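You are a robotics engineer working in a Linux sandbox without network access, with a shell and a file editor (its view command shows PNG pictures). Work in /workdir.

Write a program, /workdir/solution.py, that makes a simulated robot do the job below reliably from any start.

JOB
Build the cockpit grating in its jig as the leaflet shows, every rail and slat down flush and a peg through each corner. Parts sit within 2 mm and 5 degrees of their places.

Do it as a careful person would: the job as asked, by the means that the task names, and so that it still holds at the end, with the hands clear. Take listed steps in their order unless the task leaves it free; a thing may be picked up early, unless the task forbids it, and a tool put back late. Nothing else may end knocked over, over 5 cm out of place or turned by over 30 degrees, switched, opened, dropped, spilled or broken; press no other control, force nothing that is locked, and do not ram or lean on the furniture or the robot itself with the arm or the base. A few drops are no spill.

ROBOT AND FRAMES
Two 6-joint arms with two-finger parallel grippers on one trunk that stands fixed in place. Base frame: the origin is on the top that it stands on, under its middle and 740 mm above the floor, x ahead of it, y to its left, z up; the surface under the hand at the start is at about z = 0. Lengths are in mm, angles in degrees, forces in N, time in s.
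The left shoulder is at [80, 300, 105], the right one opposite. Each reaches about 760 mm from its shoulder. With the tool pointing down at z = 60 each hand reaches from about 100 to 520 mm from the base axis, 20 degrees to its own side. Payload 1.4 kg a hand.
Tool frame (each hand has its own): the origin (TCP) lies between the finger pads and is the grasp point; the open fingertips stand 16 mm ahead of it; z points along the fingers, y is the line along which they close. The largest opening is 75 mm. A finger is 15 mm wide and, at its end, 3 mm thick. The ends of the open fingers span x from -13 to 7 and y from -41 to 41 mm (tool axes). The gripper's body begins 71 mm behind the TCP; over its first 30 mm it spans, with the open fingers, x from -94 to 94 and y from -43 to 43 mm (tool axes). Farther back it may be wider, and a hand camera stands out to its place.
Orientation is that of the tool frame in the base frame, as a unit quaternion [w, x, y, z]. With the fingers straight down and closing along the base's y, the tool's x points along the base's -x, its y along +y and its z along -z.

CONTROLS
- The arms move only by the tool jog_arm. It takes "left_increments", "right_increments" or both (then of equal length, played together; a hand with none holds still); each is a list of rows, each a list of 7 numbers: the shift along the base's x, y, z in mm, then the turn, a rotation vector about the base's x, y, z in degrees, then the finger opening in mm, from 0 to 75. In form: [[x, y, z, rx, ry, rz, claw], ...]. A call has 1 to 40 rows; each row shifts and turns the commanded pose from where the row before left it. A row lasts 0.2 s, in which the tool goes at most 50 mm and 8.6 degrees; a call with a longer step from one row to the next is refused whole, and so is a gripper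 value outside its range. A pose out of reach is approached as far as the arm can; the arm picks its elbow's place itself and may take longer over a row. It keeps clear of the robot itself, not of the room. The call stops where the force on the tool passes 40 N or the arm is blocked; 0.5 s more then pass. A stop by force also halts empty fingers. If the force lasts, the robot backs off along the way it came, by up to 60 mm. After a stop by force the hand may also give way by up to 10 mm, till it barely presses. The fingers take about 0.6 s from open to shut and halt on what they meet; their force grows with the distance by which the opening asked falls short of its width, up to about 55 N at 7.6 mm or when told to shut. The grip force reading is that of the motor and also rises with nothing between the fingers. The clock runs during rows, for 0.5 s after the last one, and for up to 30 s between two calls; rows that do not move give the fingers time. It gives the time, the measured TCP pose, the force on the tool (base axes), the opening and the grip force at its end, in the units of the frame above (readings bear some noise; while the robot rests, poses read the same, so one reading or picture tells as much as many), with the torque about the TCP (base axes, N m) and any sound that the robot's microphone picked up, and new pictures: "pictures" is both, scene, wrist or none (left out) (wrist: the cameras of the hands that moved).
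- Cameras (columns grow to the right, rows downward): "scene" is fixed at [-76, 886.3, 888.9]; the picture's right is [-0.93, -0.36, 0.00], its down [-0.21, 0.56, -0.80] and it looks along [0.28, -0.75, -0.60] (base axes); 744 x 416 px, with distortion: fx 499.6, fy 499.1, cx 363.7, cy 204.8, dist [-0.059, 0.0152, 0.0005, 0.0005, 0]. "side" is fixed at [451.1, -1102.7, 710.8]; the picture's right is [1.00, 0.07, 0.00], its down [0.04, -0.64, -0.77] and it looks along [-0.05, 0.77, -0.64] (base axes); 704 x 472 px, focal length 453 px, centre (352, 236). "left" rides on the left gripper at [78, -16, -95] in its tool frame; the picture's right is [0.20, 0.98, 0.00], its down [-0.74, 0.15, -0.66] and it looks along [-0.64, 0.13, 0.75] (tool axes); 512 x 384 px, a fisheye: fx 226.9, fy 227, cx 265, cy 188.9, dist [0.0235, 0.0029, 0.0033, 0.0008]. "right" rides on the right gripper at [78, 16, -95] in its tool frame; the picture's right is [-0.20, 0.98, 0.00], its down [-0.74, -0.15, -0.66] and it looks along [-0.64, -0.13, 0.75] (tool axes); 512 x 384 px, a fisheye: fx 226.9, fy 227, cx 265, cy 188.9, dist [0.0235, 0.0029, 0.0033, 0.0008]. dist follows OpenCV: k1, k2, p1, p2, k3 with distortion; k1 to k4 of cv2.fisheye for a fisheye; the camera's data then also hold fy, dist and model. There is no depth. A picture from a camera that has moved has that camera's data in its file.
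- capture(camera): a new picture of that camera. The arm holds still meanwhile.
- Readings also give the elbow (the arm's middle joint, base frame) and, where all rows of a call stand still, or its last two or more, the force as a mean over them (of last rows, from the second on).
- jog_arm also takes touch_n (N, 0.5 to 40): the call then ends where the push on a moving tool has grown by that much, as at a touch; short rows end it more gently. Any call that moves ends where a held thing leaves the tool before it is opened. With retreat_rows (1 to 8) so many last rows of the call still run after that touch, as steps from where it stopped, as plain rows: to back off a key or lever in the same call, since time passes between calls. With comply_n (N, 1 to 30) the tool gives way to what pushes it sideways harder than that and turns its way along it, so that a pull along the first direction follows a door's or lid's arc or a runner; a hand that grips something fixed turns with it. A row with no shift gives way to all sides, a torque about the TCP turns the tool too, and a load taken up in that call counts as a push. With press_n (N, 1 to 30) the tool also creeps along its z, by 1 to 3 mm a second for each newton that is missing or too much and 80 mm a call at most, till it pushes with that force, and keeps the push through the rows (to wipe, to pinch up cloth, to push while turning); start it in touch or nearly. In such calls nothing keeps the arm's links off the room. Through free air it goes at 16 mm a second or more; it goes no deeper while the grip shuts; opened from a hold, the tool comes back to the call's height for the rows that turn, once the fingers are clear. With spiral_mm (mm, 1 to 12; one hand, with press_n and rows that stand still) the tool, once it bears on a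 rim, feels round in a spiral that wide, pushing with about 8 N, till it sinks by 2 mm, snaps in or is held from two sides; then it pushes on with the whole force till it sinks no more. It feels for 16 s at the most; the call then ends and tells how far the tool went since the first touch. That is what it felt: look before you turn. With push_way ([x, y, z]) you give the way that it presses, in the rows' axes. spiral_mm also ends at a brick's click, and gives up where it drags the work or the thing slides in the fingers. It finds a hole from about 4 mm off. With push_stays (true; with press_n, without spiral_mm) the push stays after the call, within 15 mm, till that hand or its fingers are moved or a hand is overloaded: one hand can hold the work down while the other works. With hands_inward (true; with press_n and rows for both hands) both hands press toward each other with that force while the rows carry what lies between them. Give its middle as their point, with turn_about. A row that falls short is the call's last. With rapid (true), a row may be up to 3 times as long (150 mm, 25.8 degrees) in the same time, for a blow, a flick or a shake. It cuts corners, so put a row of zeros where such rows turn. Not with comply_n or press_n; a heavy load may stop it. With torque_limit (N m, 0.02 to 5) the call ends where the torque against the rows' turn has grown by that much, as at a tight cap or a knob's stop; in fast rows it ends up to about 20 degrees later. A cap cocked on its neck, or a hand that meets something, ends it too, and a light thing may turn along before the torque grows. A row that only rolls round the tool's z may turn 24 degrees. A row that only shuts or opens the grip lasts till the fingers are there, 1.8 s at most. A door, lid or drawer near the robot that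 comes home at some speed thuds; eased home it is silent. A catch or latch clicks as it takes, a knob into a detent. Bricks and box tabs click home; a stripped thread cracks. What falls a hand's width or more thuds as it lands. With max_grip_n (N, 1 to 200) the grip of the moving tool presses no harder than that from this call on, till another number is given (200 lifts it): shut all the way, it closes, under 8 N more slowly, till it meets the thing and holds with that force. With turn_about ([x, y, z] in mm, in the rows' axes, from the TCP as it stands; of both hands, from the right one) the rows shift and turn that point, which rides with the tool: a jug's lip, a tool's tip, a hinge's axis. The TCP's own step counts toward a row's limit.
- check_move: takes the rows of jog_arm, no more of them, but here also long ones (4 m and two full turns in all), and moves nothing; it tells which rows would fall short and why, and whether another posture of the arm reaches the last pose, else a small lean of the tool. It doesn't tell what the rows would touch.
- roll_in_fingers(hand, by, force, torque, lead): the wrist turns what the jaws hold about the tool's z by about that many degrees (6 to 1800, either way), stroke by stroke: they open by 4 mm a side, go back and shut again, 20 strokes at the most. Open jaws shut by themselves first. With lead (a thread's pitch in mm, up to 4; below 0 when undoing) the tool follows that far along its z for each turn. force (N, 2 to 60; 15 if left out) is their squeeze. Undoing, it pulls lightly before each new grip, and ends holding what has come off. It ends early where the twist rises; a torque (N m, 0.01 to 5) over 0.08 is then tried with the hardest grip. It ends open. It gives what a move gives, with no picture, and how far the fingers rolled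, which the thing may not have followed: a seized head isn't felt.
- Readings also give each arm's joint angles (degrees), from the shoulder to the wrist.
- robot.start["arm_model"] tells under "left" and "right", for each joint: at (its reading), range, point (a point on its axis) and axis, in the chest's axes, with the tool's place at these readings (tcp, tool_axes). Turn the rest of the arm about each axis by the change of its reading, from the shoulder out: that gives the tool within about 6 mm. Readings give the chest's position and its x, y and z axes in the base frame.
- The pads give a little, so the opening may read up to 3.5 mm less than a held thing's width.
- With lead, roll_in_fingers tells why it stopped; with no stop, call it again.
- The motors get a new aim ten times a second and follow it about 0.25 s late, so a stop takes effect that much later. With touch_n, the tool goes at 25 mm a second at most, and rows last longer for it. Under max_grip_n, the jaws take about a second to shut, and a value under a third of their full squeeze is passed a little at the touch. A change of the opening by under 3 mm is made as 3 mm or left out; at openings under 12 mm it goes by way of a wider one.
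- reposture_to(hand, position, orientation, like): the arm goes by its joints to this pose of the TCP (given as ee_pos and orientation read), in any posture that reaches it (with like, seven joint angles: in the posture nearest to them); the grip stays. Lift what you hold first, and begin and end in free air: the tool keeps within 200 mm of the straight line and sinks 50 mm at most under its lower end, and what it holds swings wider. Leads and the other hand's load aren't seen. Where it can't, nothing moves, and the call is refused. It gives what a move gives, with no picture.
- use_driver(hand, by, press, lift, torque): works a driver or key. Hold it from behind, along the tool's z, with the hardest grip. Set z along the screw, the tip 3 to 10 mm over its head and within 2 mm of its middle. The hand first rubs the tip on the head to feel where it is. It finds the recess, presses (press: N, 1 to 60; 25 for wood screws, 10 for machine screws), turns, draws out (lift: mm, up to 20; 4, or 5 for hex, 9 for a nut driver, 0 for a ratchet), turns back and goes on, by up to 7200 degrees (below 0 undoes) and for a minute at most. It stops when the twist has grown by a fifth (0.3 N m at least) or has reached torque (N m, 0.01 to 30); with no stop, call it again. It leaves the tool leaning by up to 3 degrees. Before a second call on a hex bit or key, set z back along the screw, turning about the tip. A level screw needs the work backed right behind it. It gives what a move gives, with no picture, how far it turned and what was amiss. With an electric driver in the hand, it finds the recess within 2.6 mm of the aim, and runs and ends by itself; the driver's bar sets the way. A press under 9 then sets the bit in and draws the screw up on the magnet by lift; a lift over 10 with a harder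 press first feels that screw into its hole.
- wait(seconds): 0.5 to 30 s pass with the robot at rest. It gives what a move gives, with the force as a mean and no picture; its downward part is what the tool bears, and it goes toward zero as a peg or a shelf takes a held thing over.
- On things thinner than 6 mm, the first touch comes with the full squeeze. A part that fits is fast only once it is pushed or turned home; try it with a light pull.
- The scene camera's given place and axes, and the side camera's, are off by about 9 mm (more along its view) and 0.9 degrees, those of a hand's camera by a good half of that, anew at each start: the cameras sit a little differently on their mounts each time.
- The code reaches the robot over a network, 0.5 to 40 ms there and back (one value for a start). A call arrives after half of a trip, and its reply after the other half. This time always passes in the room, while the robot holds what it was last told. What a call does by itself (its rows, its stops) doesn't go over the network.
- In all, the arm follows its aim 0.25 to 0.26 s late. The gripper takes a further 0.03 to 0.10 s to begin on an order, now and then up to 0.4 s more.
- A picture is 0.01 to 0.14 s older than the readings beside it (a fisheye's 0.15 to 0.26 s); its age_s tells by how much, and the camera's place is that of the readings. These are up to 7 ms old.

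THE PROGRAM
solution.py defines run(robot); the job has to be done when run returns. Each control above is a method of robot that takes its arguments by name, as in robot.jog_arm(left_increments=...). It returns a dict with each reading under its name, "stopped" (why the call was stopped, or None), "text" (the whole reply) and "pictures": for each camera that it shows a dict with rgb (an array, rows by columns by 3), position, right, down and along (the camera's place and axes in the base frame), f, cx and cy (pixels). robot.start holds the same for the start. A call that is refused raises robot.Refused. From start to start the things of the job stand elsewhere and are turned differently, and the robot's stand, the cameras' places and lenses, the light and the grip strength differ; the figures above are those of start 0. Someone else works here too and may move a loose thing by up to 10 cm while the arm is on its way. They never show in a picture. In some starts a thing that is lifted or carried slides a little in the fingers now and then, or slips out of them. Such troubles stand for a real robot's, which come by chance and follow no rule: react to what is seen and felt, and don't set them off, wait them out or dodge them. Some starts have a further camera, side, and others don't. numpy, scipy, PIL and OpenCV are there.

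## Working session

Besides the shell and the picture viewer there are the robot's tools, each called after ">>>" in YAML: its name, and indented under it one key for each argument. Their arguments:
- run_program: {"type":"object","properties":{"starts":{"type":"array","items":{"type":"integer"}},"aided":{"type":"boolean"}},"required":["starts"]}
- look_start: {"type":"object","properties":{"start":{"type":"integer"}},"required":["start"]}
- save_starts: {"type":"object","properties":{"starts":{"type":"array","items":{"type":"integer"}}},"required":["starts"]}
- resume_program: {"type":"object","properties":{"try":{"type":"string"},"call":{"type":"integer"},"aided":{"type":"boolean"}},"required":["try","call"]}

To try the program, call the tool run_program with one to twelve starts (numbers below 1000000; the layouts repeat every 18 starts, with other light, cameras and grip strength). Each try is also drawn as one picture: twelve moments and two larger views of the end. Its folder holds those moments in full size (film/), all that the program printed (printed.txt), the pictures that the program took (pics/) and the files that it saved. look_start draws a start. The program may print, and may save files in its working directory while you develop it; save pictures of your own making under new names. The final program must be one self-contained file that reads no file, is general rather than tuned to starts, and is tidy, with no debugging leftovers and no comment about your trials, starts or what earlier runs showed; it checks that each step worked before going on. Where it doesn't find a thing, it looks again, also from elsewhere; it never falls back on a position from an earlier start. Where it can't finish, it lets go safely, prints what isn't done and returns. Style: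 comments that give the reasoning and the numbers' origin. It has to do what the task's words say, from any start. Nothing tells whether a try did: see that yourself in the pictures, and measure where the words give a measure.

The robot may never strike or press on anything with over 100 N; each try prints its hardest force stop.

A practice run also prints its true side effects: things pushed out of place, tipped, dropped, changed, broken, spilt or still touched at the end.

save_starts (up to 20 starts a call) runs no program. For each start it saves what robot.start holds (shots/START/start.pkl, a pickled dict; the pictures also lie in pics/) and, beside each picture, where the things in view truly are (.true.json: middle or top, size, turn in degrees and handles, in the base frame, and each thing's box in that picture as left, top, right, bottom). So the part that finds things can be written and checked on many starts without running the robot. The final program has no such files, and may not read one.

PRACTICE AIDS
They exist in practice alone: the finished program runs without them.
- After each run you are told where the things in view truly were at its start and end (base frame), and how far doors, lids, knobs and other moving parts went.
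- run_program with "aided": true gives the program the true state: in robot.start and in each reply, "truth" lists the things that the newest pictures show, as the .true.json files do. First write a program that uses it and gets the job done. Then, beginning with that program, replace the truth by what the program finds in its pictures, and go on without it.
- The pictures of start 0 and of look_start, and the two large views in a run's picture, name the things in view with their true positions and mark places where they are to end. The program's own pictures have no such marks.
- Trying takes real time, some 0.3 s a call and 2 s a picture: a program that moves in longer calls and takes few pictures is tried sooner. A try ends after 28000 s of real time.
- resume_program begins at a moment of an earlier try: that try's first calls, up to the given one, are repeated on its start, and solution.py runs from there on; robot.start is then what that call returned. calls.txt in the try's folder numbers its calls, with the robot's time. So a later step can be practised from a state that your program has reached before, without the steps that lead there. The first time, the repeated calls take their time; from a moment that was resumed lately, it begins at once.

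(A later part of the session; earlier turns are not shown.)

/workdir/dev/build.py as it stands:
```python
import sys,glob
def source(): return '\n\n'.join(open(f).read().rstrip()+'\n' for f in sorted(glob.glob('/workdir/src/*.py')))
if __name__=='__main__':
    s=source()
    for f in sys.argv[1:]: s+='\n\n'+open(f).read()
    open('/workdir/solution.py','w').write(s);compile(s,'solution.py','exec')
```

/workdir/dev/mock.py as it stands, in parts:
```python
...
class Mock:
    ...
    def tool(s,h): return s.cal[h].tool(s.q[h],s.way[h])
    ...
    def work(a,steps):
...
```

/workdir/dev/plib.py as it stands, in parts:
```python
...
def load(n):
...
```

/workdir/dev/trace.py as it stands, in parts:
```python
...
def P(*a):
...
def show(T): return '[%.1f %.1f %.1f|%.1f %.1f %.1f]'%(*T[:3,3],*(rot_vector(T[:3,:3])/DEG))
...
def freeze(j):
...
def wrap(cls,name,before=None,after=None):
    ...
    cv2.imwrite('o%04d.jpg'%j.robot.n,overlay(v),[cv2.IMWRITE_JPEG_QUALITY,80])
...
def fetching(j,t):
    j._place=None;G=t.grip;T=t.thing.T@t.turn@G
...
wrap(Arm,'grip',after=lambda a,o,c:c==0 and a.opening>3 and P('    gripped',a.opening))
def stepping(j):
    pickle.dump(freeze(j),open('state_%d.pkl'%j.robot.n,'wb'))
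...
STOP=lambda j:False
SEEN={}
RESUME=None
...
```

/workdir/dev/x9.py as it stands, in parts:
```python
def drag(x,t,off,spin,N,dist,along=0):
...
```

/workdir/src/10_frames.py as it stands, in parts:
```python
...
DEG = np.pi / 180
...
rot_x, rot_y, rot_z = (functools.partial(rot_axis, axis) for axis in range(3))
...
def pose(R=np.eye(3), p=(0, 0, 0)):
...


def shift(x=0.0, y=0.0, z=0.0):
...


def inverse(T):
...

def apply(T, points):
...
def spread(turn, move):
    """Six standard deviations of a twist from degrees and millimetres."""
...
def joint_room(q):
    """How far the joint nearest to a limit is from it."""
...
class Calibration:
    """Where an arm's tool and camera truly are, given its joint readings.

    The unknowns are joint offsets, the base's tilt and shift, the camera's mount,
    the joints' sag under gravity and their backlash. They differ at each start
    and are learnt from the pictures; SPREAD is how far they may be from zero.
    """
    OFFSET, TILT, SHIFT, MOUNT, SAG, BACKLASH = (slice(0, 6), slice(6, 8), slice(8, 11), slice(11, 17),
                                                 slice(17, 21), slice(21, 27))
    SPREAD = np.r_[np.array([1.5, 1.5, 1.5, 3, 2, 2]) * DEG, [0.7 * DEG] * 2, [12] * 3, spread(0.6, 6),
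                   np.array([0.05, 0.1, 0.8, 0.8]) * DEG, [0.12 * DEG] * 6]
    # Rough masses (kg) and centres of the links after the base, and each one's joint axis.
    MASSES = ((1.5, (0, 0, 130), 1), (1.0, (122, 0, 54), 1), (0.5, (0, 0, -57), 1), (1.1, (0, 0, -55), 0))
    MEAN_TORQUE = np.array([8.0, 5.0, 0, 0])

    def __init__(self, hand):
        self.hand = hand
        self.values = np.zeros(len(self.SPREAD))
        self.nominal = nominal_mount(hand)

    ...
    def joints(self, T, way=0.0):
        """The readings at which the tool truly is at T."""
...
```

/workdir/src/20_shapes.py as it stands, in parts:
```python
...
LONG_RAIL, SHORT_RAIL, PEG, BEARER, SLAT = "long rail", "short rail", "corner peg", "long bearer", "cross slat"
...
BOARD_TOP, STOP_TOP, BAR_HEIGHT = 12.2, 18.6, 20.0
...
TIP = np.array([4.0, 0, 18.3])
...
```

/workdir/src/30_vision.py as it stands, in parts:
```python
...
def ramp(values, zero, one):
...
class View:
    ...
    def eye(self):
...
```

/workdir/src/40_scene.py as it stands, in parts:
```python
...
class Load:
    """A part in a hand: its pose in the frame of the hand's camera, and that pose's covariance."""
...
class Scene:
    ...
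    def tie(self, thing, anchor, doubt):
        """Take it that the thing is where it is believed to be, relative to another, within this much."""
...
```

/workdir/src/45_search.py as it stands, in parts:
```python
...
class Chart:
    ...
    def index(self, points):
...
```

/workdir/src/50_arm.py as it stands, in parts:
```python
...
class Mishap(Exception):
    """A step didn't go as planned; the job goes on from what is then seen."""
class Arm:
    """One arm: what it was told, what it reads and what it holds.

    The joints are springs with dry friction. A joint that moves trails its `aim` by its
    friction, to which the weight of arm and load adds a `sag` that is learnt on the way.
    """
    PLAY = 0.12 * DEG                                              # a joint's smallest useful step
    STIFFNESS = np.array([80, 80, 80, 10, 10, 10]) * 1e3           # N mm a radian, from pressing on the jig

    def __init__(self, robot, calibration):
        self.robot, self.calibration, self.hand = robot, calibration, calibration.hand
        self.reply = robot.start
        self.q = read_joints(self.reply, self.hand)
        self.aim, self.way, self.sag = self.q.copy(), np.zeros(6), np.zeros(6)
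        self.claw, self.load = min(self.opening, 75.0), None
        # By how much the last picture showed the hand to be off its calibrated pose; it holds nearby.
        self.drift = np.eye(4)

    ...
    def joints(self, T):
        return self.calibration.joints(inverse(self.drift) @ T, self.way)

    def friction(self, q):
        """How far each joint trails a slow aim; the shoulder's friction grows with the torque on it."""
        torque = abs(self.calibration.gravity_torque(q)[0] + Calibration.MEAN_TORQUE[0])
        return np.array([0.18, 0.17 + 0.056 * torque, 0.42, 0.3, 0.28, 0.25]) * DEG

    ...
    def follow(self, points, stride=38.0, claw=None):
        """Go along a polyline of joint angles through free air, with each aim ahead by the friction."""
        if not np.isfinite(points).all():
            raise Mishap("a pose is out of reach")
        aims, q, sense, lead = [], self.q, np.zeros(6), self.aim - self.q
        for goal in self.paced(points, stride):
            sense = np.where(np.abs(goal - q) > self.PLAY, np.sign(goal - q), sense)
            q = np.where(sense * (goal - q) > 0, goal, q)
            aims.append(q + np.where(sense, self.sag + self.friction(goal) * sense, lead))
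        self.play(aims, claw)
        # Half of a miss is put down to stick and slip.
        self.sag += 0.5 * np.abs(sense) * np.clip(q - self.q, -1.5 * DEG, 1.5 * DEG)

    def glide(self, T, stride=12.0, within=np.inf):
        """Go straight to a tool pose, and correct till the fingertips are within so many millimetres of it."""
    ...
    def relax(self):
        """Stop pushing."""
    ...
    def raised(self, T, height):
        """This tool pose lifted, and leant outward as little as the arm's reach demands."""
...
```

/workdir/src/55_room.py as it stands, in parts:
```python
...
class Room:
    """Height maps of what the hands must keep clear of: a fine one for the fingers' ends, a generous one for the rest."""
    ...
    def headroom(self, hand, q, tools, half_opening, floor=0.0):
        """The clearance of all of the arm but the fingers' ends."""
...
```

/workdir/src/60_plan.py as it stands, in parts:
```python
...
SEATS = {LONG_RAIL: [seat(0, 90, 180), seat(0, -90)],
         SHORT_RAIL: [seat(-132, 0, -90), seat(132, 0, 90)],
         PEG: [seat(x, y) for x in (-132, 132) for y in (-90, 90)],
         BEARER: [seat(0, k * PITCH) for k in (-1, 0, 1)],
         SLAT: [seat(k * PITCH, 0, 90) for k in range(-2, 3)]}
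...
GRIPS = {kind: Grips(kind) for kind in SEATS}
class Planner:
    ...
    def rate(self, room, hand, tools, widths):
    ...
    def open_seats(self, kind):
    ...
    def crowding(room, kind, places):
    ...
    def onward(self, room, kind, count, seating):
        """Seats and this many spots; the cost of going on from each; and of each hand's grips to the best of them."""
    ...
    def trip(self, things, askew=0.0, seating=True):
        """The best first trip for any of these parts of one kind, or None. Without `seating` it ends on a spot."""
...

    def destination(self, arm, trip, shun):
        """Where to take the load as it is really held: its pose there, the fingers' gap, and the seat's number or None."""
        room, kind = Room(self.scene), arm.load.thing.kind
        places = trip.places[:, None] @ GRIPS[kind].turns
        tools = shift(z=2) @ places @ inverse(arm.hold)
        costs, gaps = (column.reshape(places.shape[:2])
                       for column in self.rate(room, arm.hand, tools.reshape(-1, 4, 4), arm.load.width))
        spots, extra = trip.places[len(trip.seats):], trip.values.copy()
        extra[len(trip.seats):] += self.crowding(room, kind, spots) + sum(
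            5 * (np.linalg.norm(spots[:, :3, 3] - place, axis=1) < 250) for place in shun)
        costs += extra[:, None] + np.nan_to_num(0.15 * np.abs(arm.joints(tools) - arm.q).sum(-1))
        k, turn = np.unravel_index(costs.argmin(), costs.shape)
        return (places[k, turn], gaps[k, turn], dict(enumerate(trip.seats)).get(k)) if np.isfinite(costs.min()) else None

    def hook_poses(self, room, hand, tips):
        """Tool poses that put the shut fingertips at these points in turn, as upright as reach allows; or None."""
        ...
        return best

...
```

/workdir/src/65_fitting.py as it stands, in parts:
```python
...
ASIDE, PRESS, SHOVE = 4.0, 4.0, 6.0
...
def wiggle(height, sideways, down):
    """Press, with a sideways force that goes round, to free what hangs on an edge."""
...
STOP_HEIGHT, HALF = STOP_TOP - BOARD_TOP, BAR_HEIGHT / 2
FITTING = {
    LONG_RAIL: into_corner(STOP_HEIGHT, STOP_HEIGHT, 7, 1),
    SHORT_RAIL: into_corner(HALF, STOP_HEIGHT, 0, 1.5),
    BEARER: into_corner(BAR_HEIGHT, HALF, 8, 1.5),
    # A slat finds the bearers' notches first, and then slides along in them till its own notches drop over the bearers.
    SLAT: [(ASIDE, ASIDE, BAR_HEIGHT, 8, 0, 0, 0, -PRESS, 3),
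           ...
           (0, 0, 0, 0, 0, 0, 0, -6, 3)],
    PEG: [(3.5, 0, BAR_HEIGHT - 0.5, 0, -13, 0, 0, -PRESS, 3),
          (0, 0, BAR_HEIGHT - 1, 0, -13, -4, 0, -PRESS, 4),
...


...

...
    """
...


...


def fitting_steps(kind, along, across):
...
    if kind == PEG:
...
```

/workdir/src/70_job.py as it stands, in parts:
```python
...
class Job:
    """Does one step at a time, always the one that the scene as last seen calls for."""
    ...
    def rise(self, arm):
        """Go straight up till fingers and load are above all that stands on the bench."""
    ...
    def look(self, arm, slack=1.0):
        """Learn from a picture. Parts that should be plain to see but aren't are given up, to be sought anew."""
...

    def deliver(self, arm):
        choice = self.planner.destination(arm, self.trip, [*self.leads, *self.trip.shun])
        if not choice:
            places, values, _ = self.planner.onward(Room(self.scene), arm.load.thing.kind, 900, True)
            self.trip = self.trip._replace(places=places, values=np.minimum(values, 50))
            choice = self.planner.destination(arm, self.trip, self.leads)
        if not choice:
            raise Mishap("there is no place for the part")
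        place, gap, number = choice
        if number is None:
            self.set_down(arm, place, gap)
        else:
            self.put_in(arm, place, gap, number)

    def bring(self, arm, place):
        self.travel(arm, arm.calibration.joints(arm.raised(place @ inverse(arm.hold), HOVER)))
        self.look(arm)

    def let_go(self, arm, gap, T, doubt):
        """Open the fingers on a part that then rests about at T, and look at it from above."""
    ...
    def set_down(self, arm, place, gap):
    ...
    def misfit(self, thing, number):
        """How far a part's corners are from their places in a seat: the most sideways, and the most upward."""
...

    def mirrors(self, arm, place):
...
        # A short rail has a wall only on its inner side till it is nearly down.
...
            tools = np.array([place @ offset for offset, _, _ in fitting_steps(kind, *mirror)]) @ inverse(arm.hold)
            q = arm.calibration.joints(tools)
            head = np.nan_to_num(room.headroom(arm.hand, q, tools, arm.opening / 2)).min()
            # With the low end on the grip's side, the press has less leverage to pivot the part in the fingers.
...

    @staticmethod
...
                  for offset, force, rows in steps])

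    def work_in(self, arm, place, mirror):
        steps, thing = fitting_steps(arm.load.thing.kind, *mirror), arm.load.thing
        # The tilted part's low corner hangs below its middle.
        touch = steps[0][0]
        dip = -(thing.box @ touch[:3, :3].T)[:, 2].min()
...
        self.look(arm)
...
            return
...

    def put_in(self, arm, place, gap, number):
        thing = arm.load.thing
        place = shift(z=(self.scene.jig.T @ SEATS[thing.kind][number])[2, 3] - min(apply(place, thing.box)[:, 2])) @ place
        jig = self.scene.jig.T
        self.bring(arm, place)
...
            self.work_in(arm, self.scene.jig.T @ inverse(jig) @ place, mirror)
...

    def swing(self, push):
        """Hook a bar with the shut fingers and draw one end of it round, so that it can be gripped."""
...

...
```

```bash
cd /workdir && df -h /workdir | tail -1 && du -sh runs
python - <<'E'
import re
p='src/65_fitting.py';s=open(p).read()
old=s[s.index("    PEG: [(3.5"):]
new='''    PEG: [(3.5, 0, BAR_HEIGHT - 0.5, 0, -13, 0, 0, -PRESS, 3),
          (0, 0, BAR_HEIGHT - 1, 0, -13, -4, 0, -PRESS, 4),
          (0, 0, BAR_HEIGHT - 4, 0, 0, -3, 0, -0.7 * PRESS, 5)]}


def peck(angle):
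    """Take a peg from the upper rail's hole into the lower one's.

    It sticks on the lap between them if it comes down with any force sideways. So it is lifted off the
    lap, nudges the upper rail to where it can spring back from, and goes down free.
    """
    x, y = 5 * np.cos(angle), 5 * np.sin(angle)
    return [(0, 0, HALF + 4.5, 0, 0, 0, 0, 0, 3), (0, 0, HALF + 4.5, 0, 0, x, y, 0, 3), (0, 0, HALF + 4.5, 0, 0, 0, 0, 0, 3),
            (0, 0, HALF, 0, 0, 0, 0, -2, 3), (0, 0, 0, 0, 0, 0, 0, -PRESS, 3), (0, 0, 0, 0, 0, 0, 0, -PRESS, 1)]


def as_steps(rows, along=1, across=1):
    """Offsets from the seat, forces and rows, mirrored by these two signs."""
    rows = np.array(rows) * [along, across, 1, across, along, along, across, 1, 1]
    return [(pose(rot_y(row[4] * DEG) @ rot_x(row[3] * DEG), row[:3]), row[5:8], int(row[8])) for row in rows]


def fitting_steps(kind, along, across):
    """The first step is where the part touches down."""
    if kind == PEG:
        # A peg has no length or width, so its second sign stands for a quarter turn of the way in.
        turn = pose(rot_z((1 - across) * np.pi / 4))
        return [(turn @ offset @ inverse(turn), turn[:3, :3] @ force, rows)
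                for offset, force, rows in as_steps(FITTING[PEG] + peck(0), along)]
    return as_steps(FITTING[kind] + wiggle(0, 4, 9) + [(0, 0, 0, 0, 0, 0, 0, -5, 2)], along, across)
'''
s=s.replace(old,new);open(p,'w').write(s)

p='src/70_job.py';s=open(p).read()
old=s[s.index("    def mirrors(self"):s.index("    def swing(self")]
new='''    def mirrors(self, arm, place):
        """The signs with which there is room for the fitting, those first that suit the grip and the arm's reach."""
        kind, room, costs = arm.load.thing.kind, Room(self.scene), {}
        # A short rail has a wall only on its inner side till it is nearly down.
        for mirror in itertools.product((1, -1), (-1,) if kind == SHORT_RAIL else (1, -1)):
            tools = np.array([place @ offset for offset, _, _ in fitting_steps(kind, *mirror)]) @ inverse(arm.hold)
            q = arm.calibration.joints(tools)
            head = np.nan_to_num(room.headroom(arm.hand, q, tools, arm.opening / 2)).min()
            # With the low end on the grip's side, the press has less leverage to pivot the part in the fingers.
            leverage = mirror[1] < 0 if kind == PEG else mirror[0] * apply(inverse(arm.hold), TIP)[0] > 0
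            if head > -2 and joint_room(q).min() > -DEG:
                costs[mirror] = 2 * ramp(joint_room(q).min(), 10 * DEG, 0) + 3 * ramp(head, 10, 0) + leverage
        return sorted(costs, key=costs.get)

    @staticmethod
    def run_steps(arm, place, steps):
        arm.work([(place @ offset @ inverse(arm.hold), (place @ offset)[:3, 3], place[:3, :3] @ force, rows)
                  for offset, force, rows in steps])

    def work_in(self, arm, place, mirror):
        steps, thing = fitting_steps(arm.load.thing.kind, *mirror), arm.load.thing
        # The tilted part's low corner hangs below its middle.
        touch = steps[0][0]
        dip = -(thing.box @ touch[:3, :3].T)[:, 2].min()
        arm.glide(arm.raised(place @ touch @ inverse(arm.hold), dip + 10), 12, within=2.5)
        self.look(arm)
        if mirror not in self.mirrors(arm, place):
            return
        arm.glide(arm.raised(place @ touch @ inverse(arm.hold), dip + 3), 6, within=1.3)
        self.run_steps(arm, place, [(touch, np.zeros(3), 3), *steps])
        for angle in np.arange(1, 6) * 0.8 * np.pi if thing.kind == PEG else ():
            if 5 < (inverse(place) @ arm.tool @ arm.hold)[2, 3] < HALF + 5:
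                self.run_steps(arm, place, as_steps(peck(angle)))

    def put_in(self, arm, place, gap, number):
        thing = arm.load.thing
        place = shift(z=(self.scene.jig.T @ SEATS[thing.kind][number])[2, 3] - min(apply(place, thing.box)[:, 2])) @ place
        jig = self.scene.jig.T
        self.bring(arm, place)
        for mirror in (self.mirrors(arm, place) * 4)[:4]:
            self.work_in(arm, self.scene.jig.T @ inverse(jig) @ place, mirror)
            # Under strain the joints' play puts the hand some millimetres off its readings.
            self.look(arm, slack=6)
            sideways, high = self.misfit(thing, number)
            # The fingertips meet the rail before a peg is quite down.
            if (sideways < 7 and high < 6.5) if thing.kind == PEG else (sideways < 3 and high < 3.5):
                break
            arm.relax()
            arm.drift = np.eye(4)
            self.rise(arm)
        else:
            self.planner.failures.append((arm.hand, place @ inverse(arm.hold)))
            self.trip.values[:len(self.trip.seats)] = np.inf
            raise Mishap("the part doesn't go in")
        self.let_go(arm, gap, self.scene.jig.T @ inverse(jig) @ place, spread(0.7, [1, 1, 2]))
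        if thing in self.scene.things:
            self.accept(thing, number)

    def accept(self, thing, number):
        """Count a part as seated if it is seen flush; the jig's play is then all that it can be off by."""
        sideways, high = self.misfit(thing, number)
        if sideways < 3 and high < (4 if thing.kind == PEG else 2.5):
            thing.seat = number
            seats = self.scene.jig.T @ SEATS[thing.kind][number] @ GRIPS[thing.kind].turns
            thing.T = seats[np.abs((seats - thing.T) * [50, 50, 50, 1]).sum((1, 2)).argmin()]
            self.scene.tie(thing, self.scene.jig, spread([0.05, 0.05, 0.15], [0.3, 0.3, 0.1]))

'''
s=s.replace(old,new);open(p,'w').write(s)

p='dev/trace.py';s=open(p).read()
s=s.replace("wrap(Job,'look',after=saw)","""def looking(j,arm,slack=1):
    d=freeze(j);d['P']=d['P'].astype(np.float32);d['trip']=d['trip'] and (*d['trip'][:4],None,None,None);d['job']={};d['hand']=arm.hand;d['slack']=slack;d['truth']=j.robot.truth
    pickle.dump(d,open('look_%d.pkl'%(j.robot.n+1),'wb'))
wrap(Job,'look',looking,saw)
wrap(Job,'run_steps',after=lambda *a:0) if 0 else 0
_rs=Job.run_steps
def run_steps(arm,place,steps):
    _rs(arm,place,steps);P('    ran',len(steps),show(inverse(place)@arm.tool@arm.hold))
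Job.run_steps=staticmethod(run_steps)""").replace("wrap(Job,'run_steps',after=lambda *a:0) if 0 else 0\n","")
s=s.replace("""    if STOP(j): raise KeyboardInterrupt""","""    SEEN[j.robot.n]=SEEN.get(j.robot.n,0)+1
    if STOP(j) or SEEN[j.robot.n]>4 or j.robot.t>1500: raise KeyboardInterrupt""").replace("STOP=lambda j:False","STOP=lambda j:False\nSEEN={}")
open(p,'w').write(s)
E
cat > dev/z.py <<'E'
SEATS[PEG]=SEATS.pop(PEG)
_fs=Load.follow_slide
def _nofs(s,view,things):
    if s.thing.kind!=PEG: _fs(s,view,things)
Load.follow_slide=_nofs
E
python dev/build.py dev/trace.py dev/z.py && cd /workdir && (timeout 500 python dev/mock.py 0 2>&1 | tail -4); sed -n 1,113p dev/mock.py | head -120
```

```text
/dev/vda        252G  2.4G   79G   3% /
856M	runs
stopped by tracer
mock done: calls 449 pics 118 sim s 590 real 119
"""Offline stand-in for the robot: kinematics with friction, crude grasping, ray-cast pictures. Only for catching logic errors."""
import sys,os,pickle,numpy as np,cv2,json,time
sys.path.insert(0,'/workdir/dev')
import layouts
G={}
exec(compile(open('/workdir/solution.py').read(),'solution.py','exec'),G)
globals().update({k:v for k,v in G.items() if not k.startswith('__')})
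from scipy.spatial.transform import Rotation as Rot
class Mock:
    class Refused(Exception): pass
    def __init__(s,n,seed=0,aided=False):
        s.rng=rng=np.random.default_rng(seed+n);s.st=pickle.load(open(f'/workdir/shots/{n%18}/start.pkl','rb'));s.aided=aided
        th,s.bench=pickle.load(open(f'/workdir/dev/world_{n%18}.pkl','rb'));s.things=[Thing(k,T) for k,T in th]
        if n==7: s.things.append(Thing(PEG,shift(740,-413)))
        for t in s.things:
            if t.kind==LEAFLET: t.T=pose(rot_z(heading(t.T)),t.T[:3,3]*[1,1,0])@LEAFLET_LEAN
        s.cal={h:Calibration(h) for h in HANDS}
        for c in s.cal.values(): c.values=rng.normal(size=27)*Calibration.SPREAD*.6
        s.q={h:read_joints(s.st,h) for h in HANDS};s.cmd={h:forward(h,s.q[h]) for h in HANDS};s.way={h:np.zeros(6) for h in HANDS}
        s.open={h:75. for h in HANDS};s.held={h:None for h in HANDS};s.t=0;s.calls=0;s.pics=0;s.warn=set();s.pin=None
        s.start=s.reply();s.start['pictures']=dict(s.st['pictures'])
        for h in HANDS: s.start['pictures'][h]=s.render(h)
    def tool(s,h): return s.cal[h].tool(s.q[h],s.way[h])
    def reply(s,text=''):
        o={'stopped':None,'text':text,'time_s':round(s.t,1),'pictures':{}}
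        for h in HANDS:
            q=s.q[h];T=forward(h,q);x,y,z,w=Rot.from_matrix(T[:3,:3]).as_quat()
            a=q/DEG*READ_SIGN[h]+[0,0,90,90,90,0]
            o.update({h+'_ee_pos':list(T[:3,3].round(1)),h+'_orientation':list(np.round([w,x,y,z],3)),h+'_joint angles':list(np.insert(a,2,0).round(1)),
                      h+'_grip_width':round(s.open[h],1),h+'_contact_force':[0,0,0],h+'_mean force':[0,0,0],h+'_moment':[0,0,0],h+'_finger_force':50. if s.held[h] else 0.})
        if s.aided: o['truth']=[{'name':t.kind,'centre':list(t.centre.round()),'yaw':round(heading(t.T)/DEG),'tilt':0,'foot_top_z':[t.T[2,3],0]} for t in s.things if t.kind in (*BARS,PEG)]
        return o
    def render(s,name):
        p=dict(s.st['pictures'][name]);lens=Lens(p);H,W=p['rgb'].shape[:2]
        T=s.cal[name].camera(s.q[name],s.way[name]) if name in HANDS else pose(np.array([p['right'],p['down'],p['along']]).T,p['position'])
        v,u=np.indices((H,W));rays=lens.rays(np.stack([u,v],-1).reshape(-1,2)+s.rng.uniform(-.3,.3,(H*W,2)))@T[:3,:3].T
        d,c,o=cast(s.things,T[:3,3],rays);im=PALETTE[c];at=T[:3,3]+rays*d[:,None]
        im[(o<0)&((at[:,:2]<s.bench.min(0)-8)|(at[:,:2]>s.bench.max(0)+8)).any(1)]=70;im=im.reshape(H,W,3).astype(np.float32)
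        if name in HANDS: im[cv2.erode(gripper_mask(lens,s.cal[name].mount(),s.open[name],(H,W)).astype(np.uint8),np.ones((3,3)))>0]=30
        p['rgb']=(cv2.GaussianBlur(im,(0,0),.9)+s.rng.normal(size=im.shape)*1.5).clip(0,255).astype(np.uint8);s.pics+=1
        return p
    def capture(s,camera):
        s.calls+=1;return {'pictures':{camera:s.render(camera)},'text':'','stopped':None,**({'truth':s.reply()['truth']} if s.aided else {})}
    def wait(s,seconds): s.calls+=1;s.t+=seconds;return s.reply()
    def low(s,h,q):
        T=s.cal[h].tool(q,s.way[h]);pts=apply(T,[[0,s.open[h]/2+1,16],[0,-s.open[h]/2-1,16]]);d=pts[:,2].min()
        jig=[t for t in s.things if t.kind==JIG][0]
        if s.held[h]:
            t,g=s.held[h];c=apply(T@g,t.middle);b=apply(T@g,t.shape.skin())[:,2].min()
            d=min(d,b-(BOARD_TOP if jig.distance(np.array([[*c[:2],5]]))[0]<0 else 0))
        elif s.open[h]<10:
            p=pts.mean(0)
            for t in s.things:
                if t.kind!=LEAFLET and t.distance(p[None])[0]<0: d=min(d,p[2]-t.T[2,3]-t.shape.hi[2])
        return d
    def jog_arm(s,left_increments=None,right_increments=None,pictures=None,**kw):
        s.calls+=1;text=''
        for h,rows in (('left',left_increments),('right',right_increments)):
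            if rows is None: continue
            json.dumps(rows);assert 1<=len(rows)<=40
            for r in rows:
                if np.linalg.norm(r[:3])>50 or np.linalg.norm(r[3:6])>8.6 or not 0<=r[6]<=75: raise s.Refused(str(r))
            for r in rows:
                s.t+=.2;C=s.cmd[h]=pose(rot_about(np.array(r[3:6])*DEG)@s.cmd[h][:3,:3],s.cmd[h][:3,3]+r[:3])
                aim=solve_joints(h,C)
                if np.isnan(aim).any() or (aim<JOINT_MIN-.03).any() or (aim>JOINT_MAX+.03).any():
                    text='hand out of reach';print('MOCK out of reach',None if aim is None else aim/DEG);s.cmd[h]=forward(h,s.q[h]);break
                f=np.array([.18,.65,.42,.3,.28,.25])*DEG*s.rng.uniform(.8,1.2,6);q=np.clip(s.q[h],aim-f,aim+f)
                if s.pin is not None: q=s.pin
                d=s.low(h,q)
                if d<0:
                    q2=solve_joints(h,shift(0,0,-d)@forward(h,q));q=q if np.isnan(q2).any() else q2
                s.way[h]=np.clip(s.way[h]+(q-s.q[h])/(.12*DEG),-1,1);s.q[h]=q;T=s.tool(h)
                if s.held[h]:
                    t,g=s.held[h];t.T=T@g
                    if r[6]>s.open[h]+1: s.held[h]=None;s.drop(t)
                if not s.held[h]:
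                    for t in s.things:
                        if t.kind in (*BARS,PEG) and r[6]<s.open[h]:
                            w=t.shape.hi[1]*2;ys=np.linspace(-s.open[h]/2,s.open[h]/2,20)
                            if r[6]<w<s.open[h] and (t.distance(apply(T,np.c_[0*ys,ys,0*ys+12]))<2).any():
                                g=inverse(T)@t.T;c=apply(g,t.middle)
                                if t.kind!=PEG:
                                    y=g[:3,1]*np.sign(g[1,1]);at=c-g[:3,0]*(c@g[:3,0]);g=motion(np.r_[np.cross(y,[0,1,0]),0,0,0],at)@g
                                g[1,3]-=apply(g,t.middle)[1];s.held[h]=(t,g);s.open[h]=w-1.;break
                    else: s.open[h]=r[6]
                for t in s.things:
                    if not(s.held[h] and s.held[h][0] is t):
                        pts=apply(T,[[x,y*(s.open[h]/2+th),z] for z,x0,x1,th in FINGER[1:] for x in (x0,x1) for y in (1,-1)]+[[78,0,-95]])
                        if t.distance(pts).min()<-1.5 and (s.calls,t.kind) not in s.warn: s.warn.add((s.calls,t.kind));print('MOCK hit',s.calls,h,t.kind,t.centre.round())
        s.t+=.5;o=s.reply(text)
        if pictures: o['pictures']={h:s.render(h) for h,r in (('left',left_increments),('right',right_increments)) if r}
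        return o
    def drop(s,t):
        jig=[k for k in s.things if k.kind==JIG][0];c=t.centre
        z=BOARD_TOP if jig.distance(np.array([[*c[:2],5]]))[0]<0 else 0
        t.T=pose(rot_z(heading(t.T)),(*c[:2],z))
        if z and 'SEATS' in G:
            S=min([jig.T@T@pose(rot_z(a)) for T in G['SEATS'][t.kind] for a in (0,np.pi)],key=lambda S:np.abs(S-t.T)[:,3].sum()+np.abs(S-t.T).sum())
            if np.linalg.norm(S[:3,3]-t.T[:3,3])<4: t.T=S
if __name__=='__main__':
    os.makedirs('/workdir/dev/mockrun',exist_ok=True);os.chdir('/workdir/dev/mockrun');os.system('rm -f *')
    m=Mock(int(sys.argv[1]),aided='aided' in sys.argv);t=time.time();G['MOCK']=m
    W=Arm.work
    def work(a,steps):
        # no walls here: land on the last pose
        T,p=steps[-1][:2]
        if not a.load:
            t=min([t for t in m.things if t.kind in BARS],key=lambda t:t.distance(apply(steps[0][0],TIP)[None])[0]);t.T=m.job._end
        m.pin=a.joints(T);W(a,steps);m.pin=None;a.aim=a.q.copy();m.cmd[a.hand]=forward(a.hand,a.q)
    Arm.work=work
    G['wrap'](Job,'swing',lambda j,p:setattr(j,'_end',p.end))
    G['run'](m);print('mock done: calls',m.calls,'pics',m.pics,'sim s',round(m.t),'real',round(time.time()-t))
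```

```bash
cd /workdir && grep -v "look\|glide" dev/mockrun/out.txt | tail -22 | cut -c1-170
```

```text
    ran 14 [-1.0 -2.1 1.4|-0.5 -0.1 -0.2]
      END [-1.1 -1.1 1.1|-0.2 0.2 -0.4] F [0, 0, 0]
   #350 t482 ACCEPT? cs(388,-183) [0.3 1.1] 
#350 t482 FETCH cs(431,-692) right tip [-17.4   0.   10.2] tilt 38 askew -0 spots 0 q [-56.  58. -48. -19.  37.  72.]
   #362 t496 MISHAP Mishap: the fingers were held up
#362 t496 FETCH cs(431,-692) right tip [24.6  0.  10.2] tilt 38 askew -0 spots 0 q [-51.  62. -55. -19.  36.  67.]
   #378 t513 MISHAP Mishap: the fingers were held up
#378 t513 FETCH cs(431,-692) right tip [-61.4   0.   10. ] tilt 30 askew 0 spots 0 q [-58.  59. -52. -13.  30.  76.]
   #394 t530 MISHAP Mishap: the fingers were held up
#394 t530 FETCH cs(431,-692) right tip [-17.4   0.   10.2] tilt 38 askew 0 spots 0 q [-56.  58. -48. -19.  37.  72.]
   #407 t543 MISHAP Mishap: the fingers were held up
#407 t543 FETCH cs(431,-692) right tip [24.6  0.  10.2] tilt 38 askew 0 spots 0 q [-51.  62. -55. -19.  36.  67.]
   #420 t556 MISHAP Mishap: the fingers were held up
#420 t556 FETCH cs(431,-692) right tip [2.1 0.  4.8] tilt 20 askew -0 spots 250 q [ -58.   60.  -46.  -17.   20. -103.]
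   #436 t578 MISHAP Mishap: the fingers were held up
#436 t578 FETCH cs(431,-692) right tip [-39.9   0.    4.8] tilt 20 askew -0 spots 250 q [ -53.   64.  -54.  -15.   19. -108.]
    gripped 19.0
   #449 t590 MISHAP Mishap: there is no place for the part
   #449 t590 MISHAP Mishap: there is no place for the part
   #449 t590 MISHAP Mishap: there is no place for the part
   #449 t590 MISHAP Mishap: there is no place for the part
#449 t590 END cpu 197 mem 320 open {'cross slat': [1, 3], 'corner peg': [0, 1, 2, 3]}
```

```bash
cd /workdir && grep -A7 "#350 t482 FETCH" dev/mockrun/out.txt | cut -c1-170;  grep -A7 "#436 t578 FETCH" dev/mockrun/out.txt | cut -c1-170; grep -B1 -A3 SWING dev/mockrun/out.txt | cut -c1-170
```

```text
#350 t482 FETCH cs(431,-692) right tip [-17.4   0.   10.2] tilt 38 askew -0 spots 0 q [-56.  58. -48. -19.  37.  72.]
    look 352 drift 0.03 0.7  ['l(675,-123)0.17/142']
    look 357 drift 0.14 0.5  ['l(675,-123)0.14/134']
    glide miss 5.4 [4.4 0.0 3.2|-0.3 0.2 0.5]
   #362 t496 MISHAP Mishap: the fingers were held up
#362 t496 FETCH cs(431,-692) right tip [24.6  0.  10.2] tilt 38 askew -0 spots 0 q [-51.  62. -55. -19.  36.  67.]
    look 365 drift 0.07 0.6  ['l(675,-123)0.18/148']
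    look 370 drift 0.10 0.7  ['l(675,-123)0.13/147']
#436 t578 FETCH cs(431,-692) right tip [-39.9   0.    4.8] tilt 20 askew -0 spots 250 q [ -53.   64.  -54.  -15.   19. -108.]
    look 439 drift 0.06 0.3  
    look 441 drift 0.06 0.3  
    glide miss 3.3 [-1.3 0.2 3.0|0.2 -0.1 0.1]
    gripped 19.0
    look 449 drift 0.06 0.1 hold [2.0 0.3 -4.7|-0.2 0.1 0.3] 0.99/28 
   #449 t590 MISHAP Mishap: there is no place for the part
   #449 t590 MISHAP Mishap: there is no place for the part
```

```bash
cd /workdir && python - <<'E'
p='src/50_arm.py';s=open(p).read()
s=s.replace("""    The joints are springs with dry friction. A joint that moves trails its `aim` by its
    friction, to which the weight of arm and load adds a `sag` that is learnt on the way.""","""    The joints are springs with dry friction. A joint that moves trails its `aim` by its
    friction, and sags under the load. The `sag`, and the `drag` by which the friction is more than usual, are learnt on the way.""")
s=s.replace("self.aim, self.way, self.sag = self.q.copy(), np.zeros(6), np.zeros(6)","self.aim, self.way, self.sag, self.drag = self.q.copy(), np.zeros(6), np.zeros(6), np.zeros(6)")
s=s.replace("return np.array([0.18, 0.17 + 0.056 * torque, 0.42, 0.3, 0.28, 0.25]) * DEG","return np.maximum(np.array([0.18, 0.17 + 0.056 * torque, 0.42, 0.3, 0.28, 0.25]) * DEG + self.drag, 0.05 * DEG)")
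s=s.replace("""        # Half of a miss is put down to stick and slip.
        self.sag += 0.5 * np.abs(sense) * np.clip(q - self.q, -1.5 * DEG, 1.5 * DEG)""","""        # A third of a miss is put down to each of sag, friction, and stick and slip.
        lesson = np.clip(q - self.q, -DEG, DEG) / 3
        self.sag += np.abs(sense) * lesson
        self.drag = 0.9 * self.drag + sense * lesson""")
open(p,'w').write(s)

p='src/60_plan.py';s=open(p).read()
old=s[s.index("    def destination(self"):s.index("    def hook_poses")]
new='''    def destination(self, arm, trip, shun, lean=np.eye(4), lift=2):
        """Where to take the load as it is really held: its pose there, the fingers' gap, and the seat's number or None.

        It is to be let go with this `lean` in its own frame; fingers that reach too deep may stop it up to `lift` short.
        """
        room, kind = Room(self.scene), arm.load.thing.kind
        places = trip.places[:, None] @ GRIPS[kind].turns @ lean
        places[..., 2, 3] += trip.places[:, None, 2, 3] - apply(places, arm.load.thing.box)[..., 2].min(-1)
        tools = shift(z=lift) @ places @ inverse(arm.hold)
        costs, gaps = (column.reshape(places.shape[:2])
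                       for column in self.rate(room, arm.hand, tools.reshape(-1, 4, 4), arm.load.width))
        spots, extra = trip.places[len(trip.seats):], trip.values.copy()
        extra[len(trip.seats):] += self.crowding(room, kind, spots) + sum(
            5 * (np.linalg.norm(spots[:, :3, 3] - place, axis=1) < 250) for place in shun)
        costs += extra[:, None] + np.nan_to_num(0.15 * np.abs(arm.joints(tools) - arm.q).sum(-1))
        k, turn = np.unravel_index(costs.argmin(), costs.shape)
        return (places[k, turn], gaps[k, turn], dict(enumerate(trip.seats)).get(k)) if np.isfinite(costs.min()) else None

'''
s=s.replace(old,new);open(p,'w').write(s)

p='src/70_job.py';s=open(p).read()
old=s[s.index("    def deliver(self"):s.index("    def bring(self")]
new='''    def deliver(self, arm):
        """Take the load to its seat or a step nearer; failing that to any free spot, crooked as it may be held."""
        planner, trip, shun = self.planner, self.trip, [*self.leads, *self.trip.shun]
        choice = planner.destination(arm, trip, shun)
        if not choice:
            places, values, _ = planner.onward(Room(self.scene), arm.load.thing.kind, 900, False)
            seats = planner.open_seats(arm.load.thing.kind)
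            trip = trip._replace(places=places[len(seats):], values=np.minimum(values[len(seats):], 50), seats=[])
            choice = (planner.destination(arm, trip, shun, lift=6)
                      or planner.destination(arm, trip, shun, trip.grip @ arm.hold, lift=15))
        if not choice:
            raise Mishap("there is no place for the part")
        place, gap, number = choice
        if number is None:
            self.set_down(arm, place, gap)
        else:
            self.put_in(arm, place, gap, number)

'''
s=s.replace(old,new);open(p,'w').write(s)

p='dev/trace.py';s=open(p).read()
s=s.replace("def stepping(j):","""MOVES=[]
_fo=Arm.follow
def follow(a,points,stride=38.0,claw=None):
    m=dict(n=a.robot.n,hand=a.hand,q0=a.q.copy(),aim0=a.aim.copy(),sag=a.sag.copy(),drag=a.drag.copy(),goal=np.array(points[-1]),stride=stride,load=a.load and a.load.thing.kind)
    _fo(a,points,stride,claw);m.update(q=a.q.copy(),aim=a.aim.copy(),sense=np.sign((a.drag-.9*m['drag'])*(a.sag-m['sag'])));MOVES.append(m)
Arm.follow=follow
def stepping(j):
    pickle.dump(MOVES,open('moves.pkl','wb'))""")
open(p,'w').write(s)
E
python dev/build.py dev/trace.py dev/z.py && (timeout 560 python dev/mock.py 0 2>&1 | tail -4);  grep -c ACCEPT dev/mockrun/out.txt; grep "MISHAP\|END cpu" dev/mockrun/out.txt | cut -c1-150
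```

```text
The grating is built.
mock done: calls 530 pics 159 sim s 718 real 142
16
   #385 t531 MISHAP Mishap: the fingers were held up
   #480 t653 MISHAP Mishap: the fingers were held up
#530 t717 END cpu 252 mem 329 open {}
```

```bash
cd /workdir && grep -B4 "MISHAP" dev/mockrun/out.txt | cut -c1-150; python - <<'E'
import pickle,numpy as np
np.set_printoptions(precision=2,suppress=True,linewidth=200)
M=pickle.load(open('/workdir/dev/mockrun/moves.pkl','rb'))
for m in M:
    if 376<=m['n']<=385: print(m['n'],'want',np.degrees(m['goal']-m['q0']),'err',np.degrees(m['q']-m['goal']),'lead',np.degrees(m['aim']-m['goal']))
E
```

```text
#376 t519 FETCH cs(700,-430) right tip [-17.3   0.   13.3] tilt 44 askew 0 spots 0 q [-16.  61. -49. -52.  20.  22.]
    look 378 drift 0.07 0.2  ['l(675,-123)0.19/97']
    look 380 drift 0.10 0.3  ['l(675,-123)0.18/102']
    glide miss 4.8 [2.1 2.5 3.4|-0.2 0.3 -0.0]
   #385 t531 MISHAP Mishap: the fingers were held up
--
#470 t638 FETCH cp(542,-648) right tip [ 4.7  0.  19.5] tilt 51 askew 0 spots 0 q [-27.  51. -29. -58. -38. -39.]
    look 472 drift 0.11 0.4  
    look 475 drift 0.10 0.2  
    glide miss 4.1 [-3.8 -0.7 -0.9|-0.1 -0.3 0.3]
   #480 t653 MISHAP Mishap: the fingers were held up
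376 want [ -1.05  26.43 -24.79 -11.48  15.53 131.74] err [ 0.01  0.16  0.07  0.06 -0.02  0.05] lead [-0.18  0.78 -0.4  -0.27  0.26  0.24]
378 want [ 0.12  1.79  1.56 -1.66 -0.07  0.05] err [-0.02  0.13 -0.05 -0.04  0.08 -0.04] lead [ 0.19  0.7   0.43 -0.31  0.36  0.15]
380 want [-0.12 -0.79  2.65 -1.99 -0.13  0.03] err [ 0.16  0.    0.09  0.03  0.03 -0.03] lead [ 0.32 -0.76  0.46 -0.29 -0.29  0.16]
381 want [-0.21 -0.44  5.67 -5.15 -0.04  0.04] err [-0.02 -0.17  0.02 -0.04 -0.05 -0.05] lead [-0.18 -0.79  0.4  -0.31 -0.28  0.15]
382 want [ 0.17  0.17 -0.02  0.04  0.04  0.05] err [ 0.02  0.03  0.02 -0.04 -0.04 -0.06] lead [ 0.2   0.68  0.4  -0.31 -0.27  0.15]
383 want [-0.2  -0.18 -0.02  0.04  0.04  0.06] err [-0.01 -0.04  0.02 -0.05 -0.05 -0.04] lead [-0.17 -0.72  0.4  -0.31 -0.26  0.15]
384 want [ 0.19  0.19 -0.02  0.04  0.05  0.03] err [ 0.03  0.17  0.03 -0.06 -0.05 -0.04] lead [ 0.18  0.72  0.4  -0.31 -0.26  0.15]
385 want [ -0.     0.98 -12.96  10.93   0.06  -0.05] err [ 0.01 -0.2   0.03 -0.05 -0.06  0.06] lead [ 0.15 -0.74 -0.45  0.29 -0.27  0.25]
```

```bash
cd /workdir && python - <<'E'
import pickle,glob,numpy as np
np.set_printoptions(precision=2,suppress=True,linewidth=200)
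for r in sorted(glob.glob('runs/024_*')):
    f=max(glob.glob(r+'/state_*.pkl'),key=lambda s:int(s.split('_')[-1][:-4]));d=pickle.load(open(f,'rb'))
    for h,v in d['cal'].items(): print(r[-3:],h[0],'off',np.degrees(v[:6]),'sag',np.degrees(v[17:21]),'back',np.degrees(v[21:]),'mount',v[14:17])
E
```

```text
rt0 l off [ 0.15  1.16 -0.18  0.43 -0.71 -2.29] sag [0.   0.   0.07 1.73] back [-0.12 -0.02 -0.02  0.   -0.04 -0.01] mount [-6.25  5.33  8.  ]
rt0 r off [-0.29  0.09  0.02  3.14 -0.31 -1.1 ] sag [ 0.05 -0.1   1.01  0.78] back [-0.13 -0.05 -0.04 -0.04 -0.03 -0.03] mount [  1.4    3.62 -10.84]
rt1 l off [-0.06  0.54 -0.44 -1.56 -0.79 -1.05] sag [ 0.01 -0.   -0.09  1.75] back [-0.12 -0.07 -0.1  -0.13 -0.08  0.02] mount [-5.28 -3.35  0.48]
rt1 r off [-0.4   0.85  0.17  1.72  0.24 -1.31] sag [ 0.04 -0.11  0.73  0.69] back [-0.19 -0.07 -0.07 -0.07 -0.07 -0.1 ] mount [ 2.92  1.24 -7.08]
t12 l off [-0.9   0.25 -0.86 -1.65  0.23  2.46] sag [ 0.01 -0.01  0.05  2.04] back [-0.16 -0.01  0.02  0.01 -0.01  0.01] mount [-2.55  0.02 -3.66]
t12 r off [-0.82  0.43  0.15  2.03  0.32  1.06] sag [ 0.05 -0.05  0.59  0.73] back [-0.21 -0.09 -0.07 -0.08 -0.06 -0.07] mount [ 0.54  1.98 -0.61]
```

```bash
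cd /workdir && python - <<'E'
p='src/10_frames.py';s=open(p).read()
s=s.replace("""    and are learnt from the pictures; SPREAD is how far they may be from zero.""","""    and are learnt from the pictures. USUAL is what this kind of arm measures on
    average (sag in degrees a N m), and SPREAD how far one may be from that.""")
s=s.replace("""                   np.array([0.05, 0.1, 0.8, 0.8]) * DEG, [0.12 * DEG] * 6]""","""                   np.array([0.05, 0.1, 0.4, 0.4]) * DEG, [0.06 * DEG] * 6]
    USUAL = np.r_[np.zeros(17), 0.04, -0.05, 0.75, 0.75, -0.16, [-0.06] * 5] * DEG""")
s=s.replace("self.values = np.zeros(len(self.SPREAD))","self.values = self.USUAL.copy()")
open(p,'w').write(s)
p='src/50_arm.py';s=open(p).read()
s=s.replace("""        return self.calibration.joints(inverse(self.drift) @ T, self.way)
""","""        \"\"\"The readings at this tool pose, once the backlash is taken up on the way there.\"\"\"
        T = inverse(self.drift) @ T
        step = self.calibration.joints(T, self.way) - self.q
        return self.calibration.joints(T, np.where(np.abs(step) > self.PLAY, np.sign(step), self.way))
""")
open(p,'w').write(s)
p='dev/mock.py';s=open(p).read()
s=s.replace("c.values=rng.normal(size=27)*Calibration.SPREAD*.6","c.values=Calibration.USUAL+rng.normal(size=27)*Calibration.SPREAD*.6")
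open(p,'w').write(s)
E
python dev/build.py dev/trace.py dev/z.py && (timeout 560 python dev/mock.py 0 2>&1 | tail -4);  grep "MISHAP\|END cpu" dev/mockrun/out.txt | cut -c1-150
```

```text
The grating is built.
mock done: calls 428 pics 145 sim s 618 real 133
#428 t618 END cpu 237 mem 336 open {}
```

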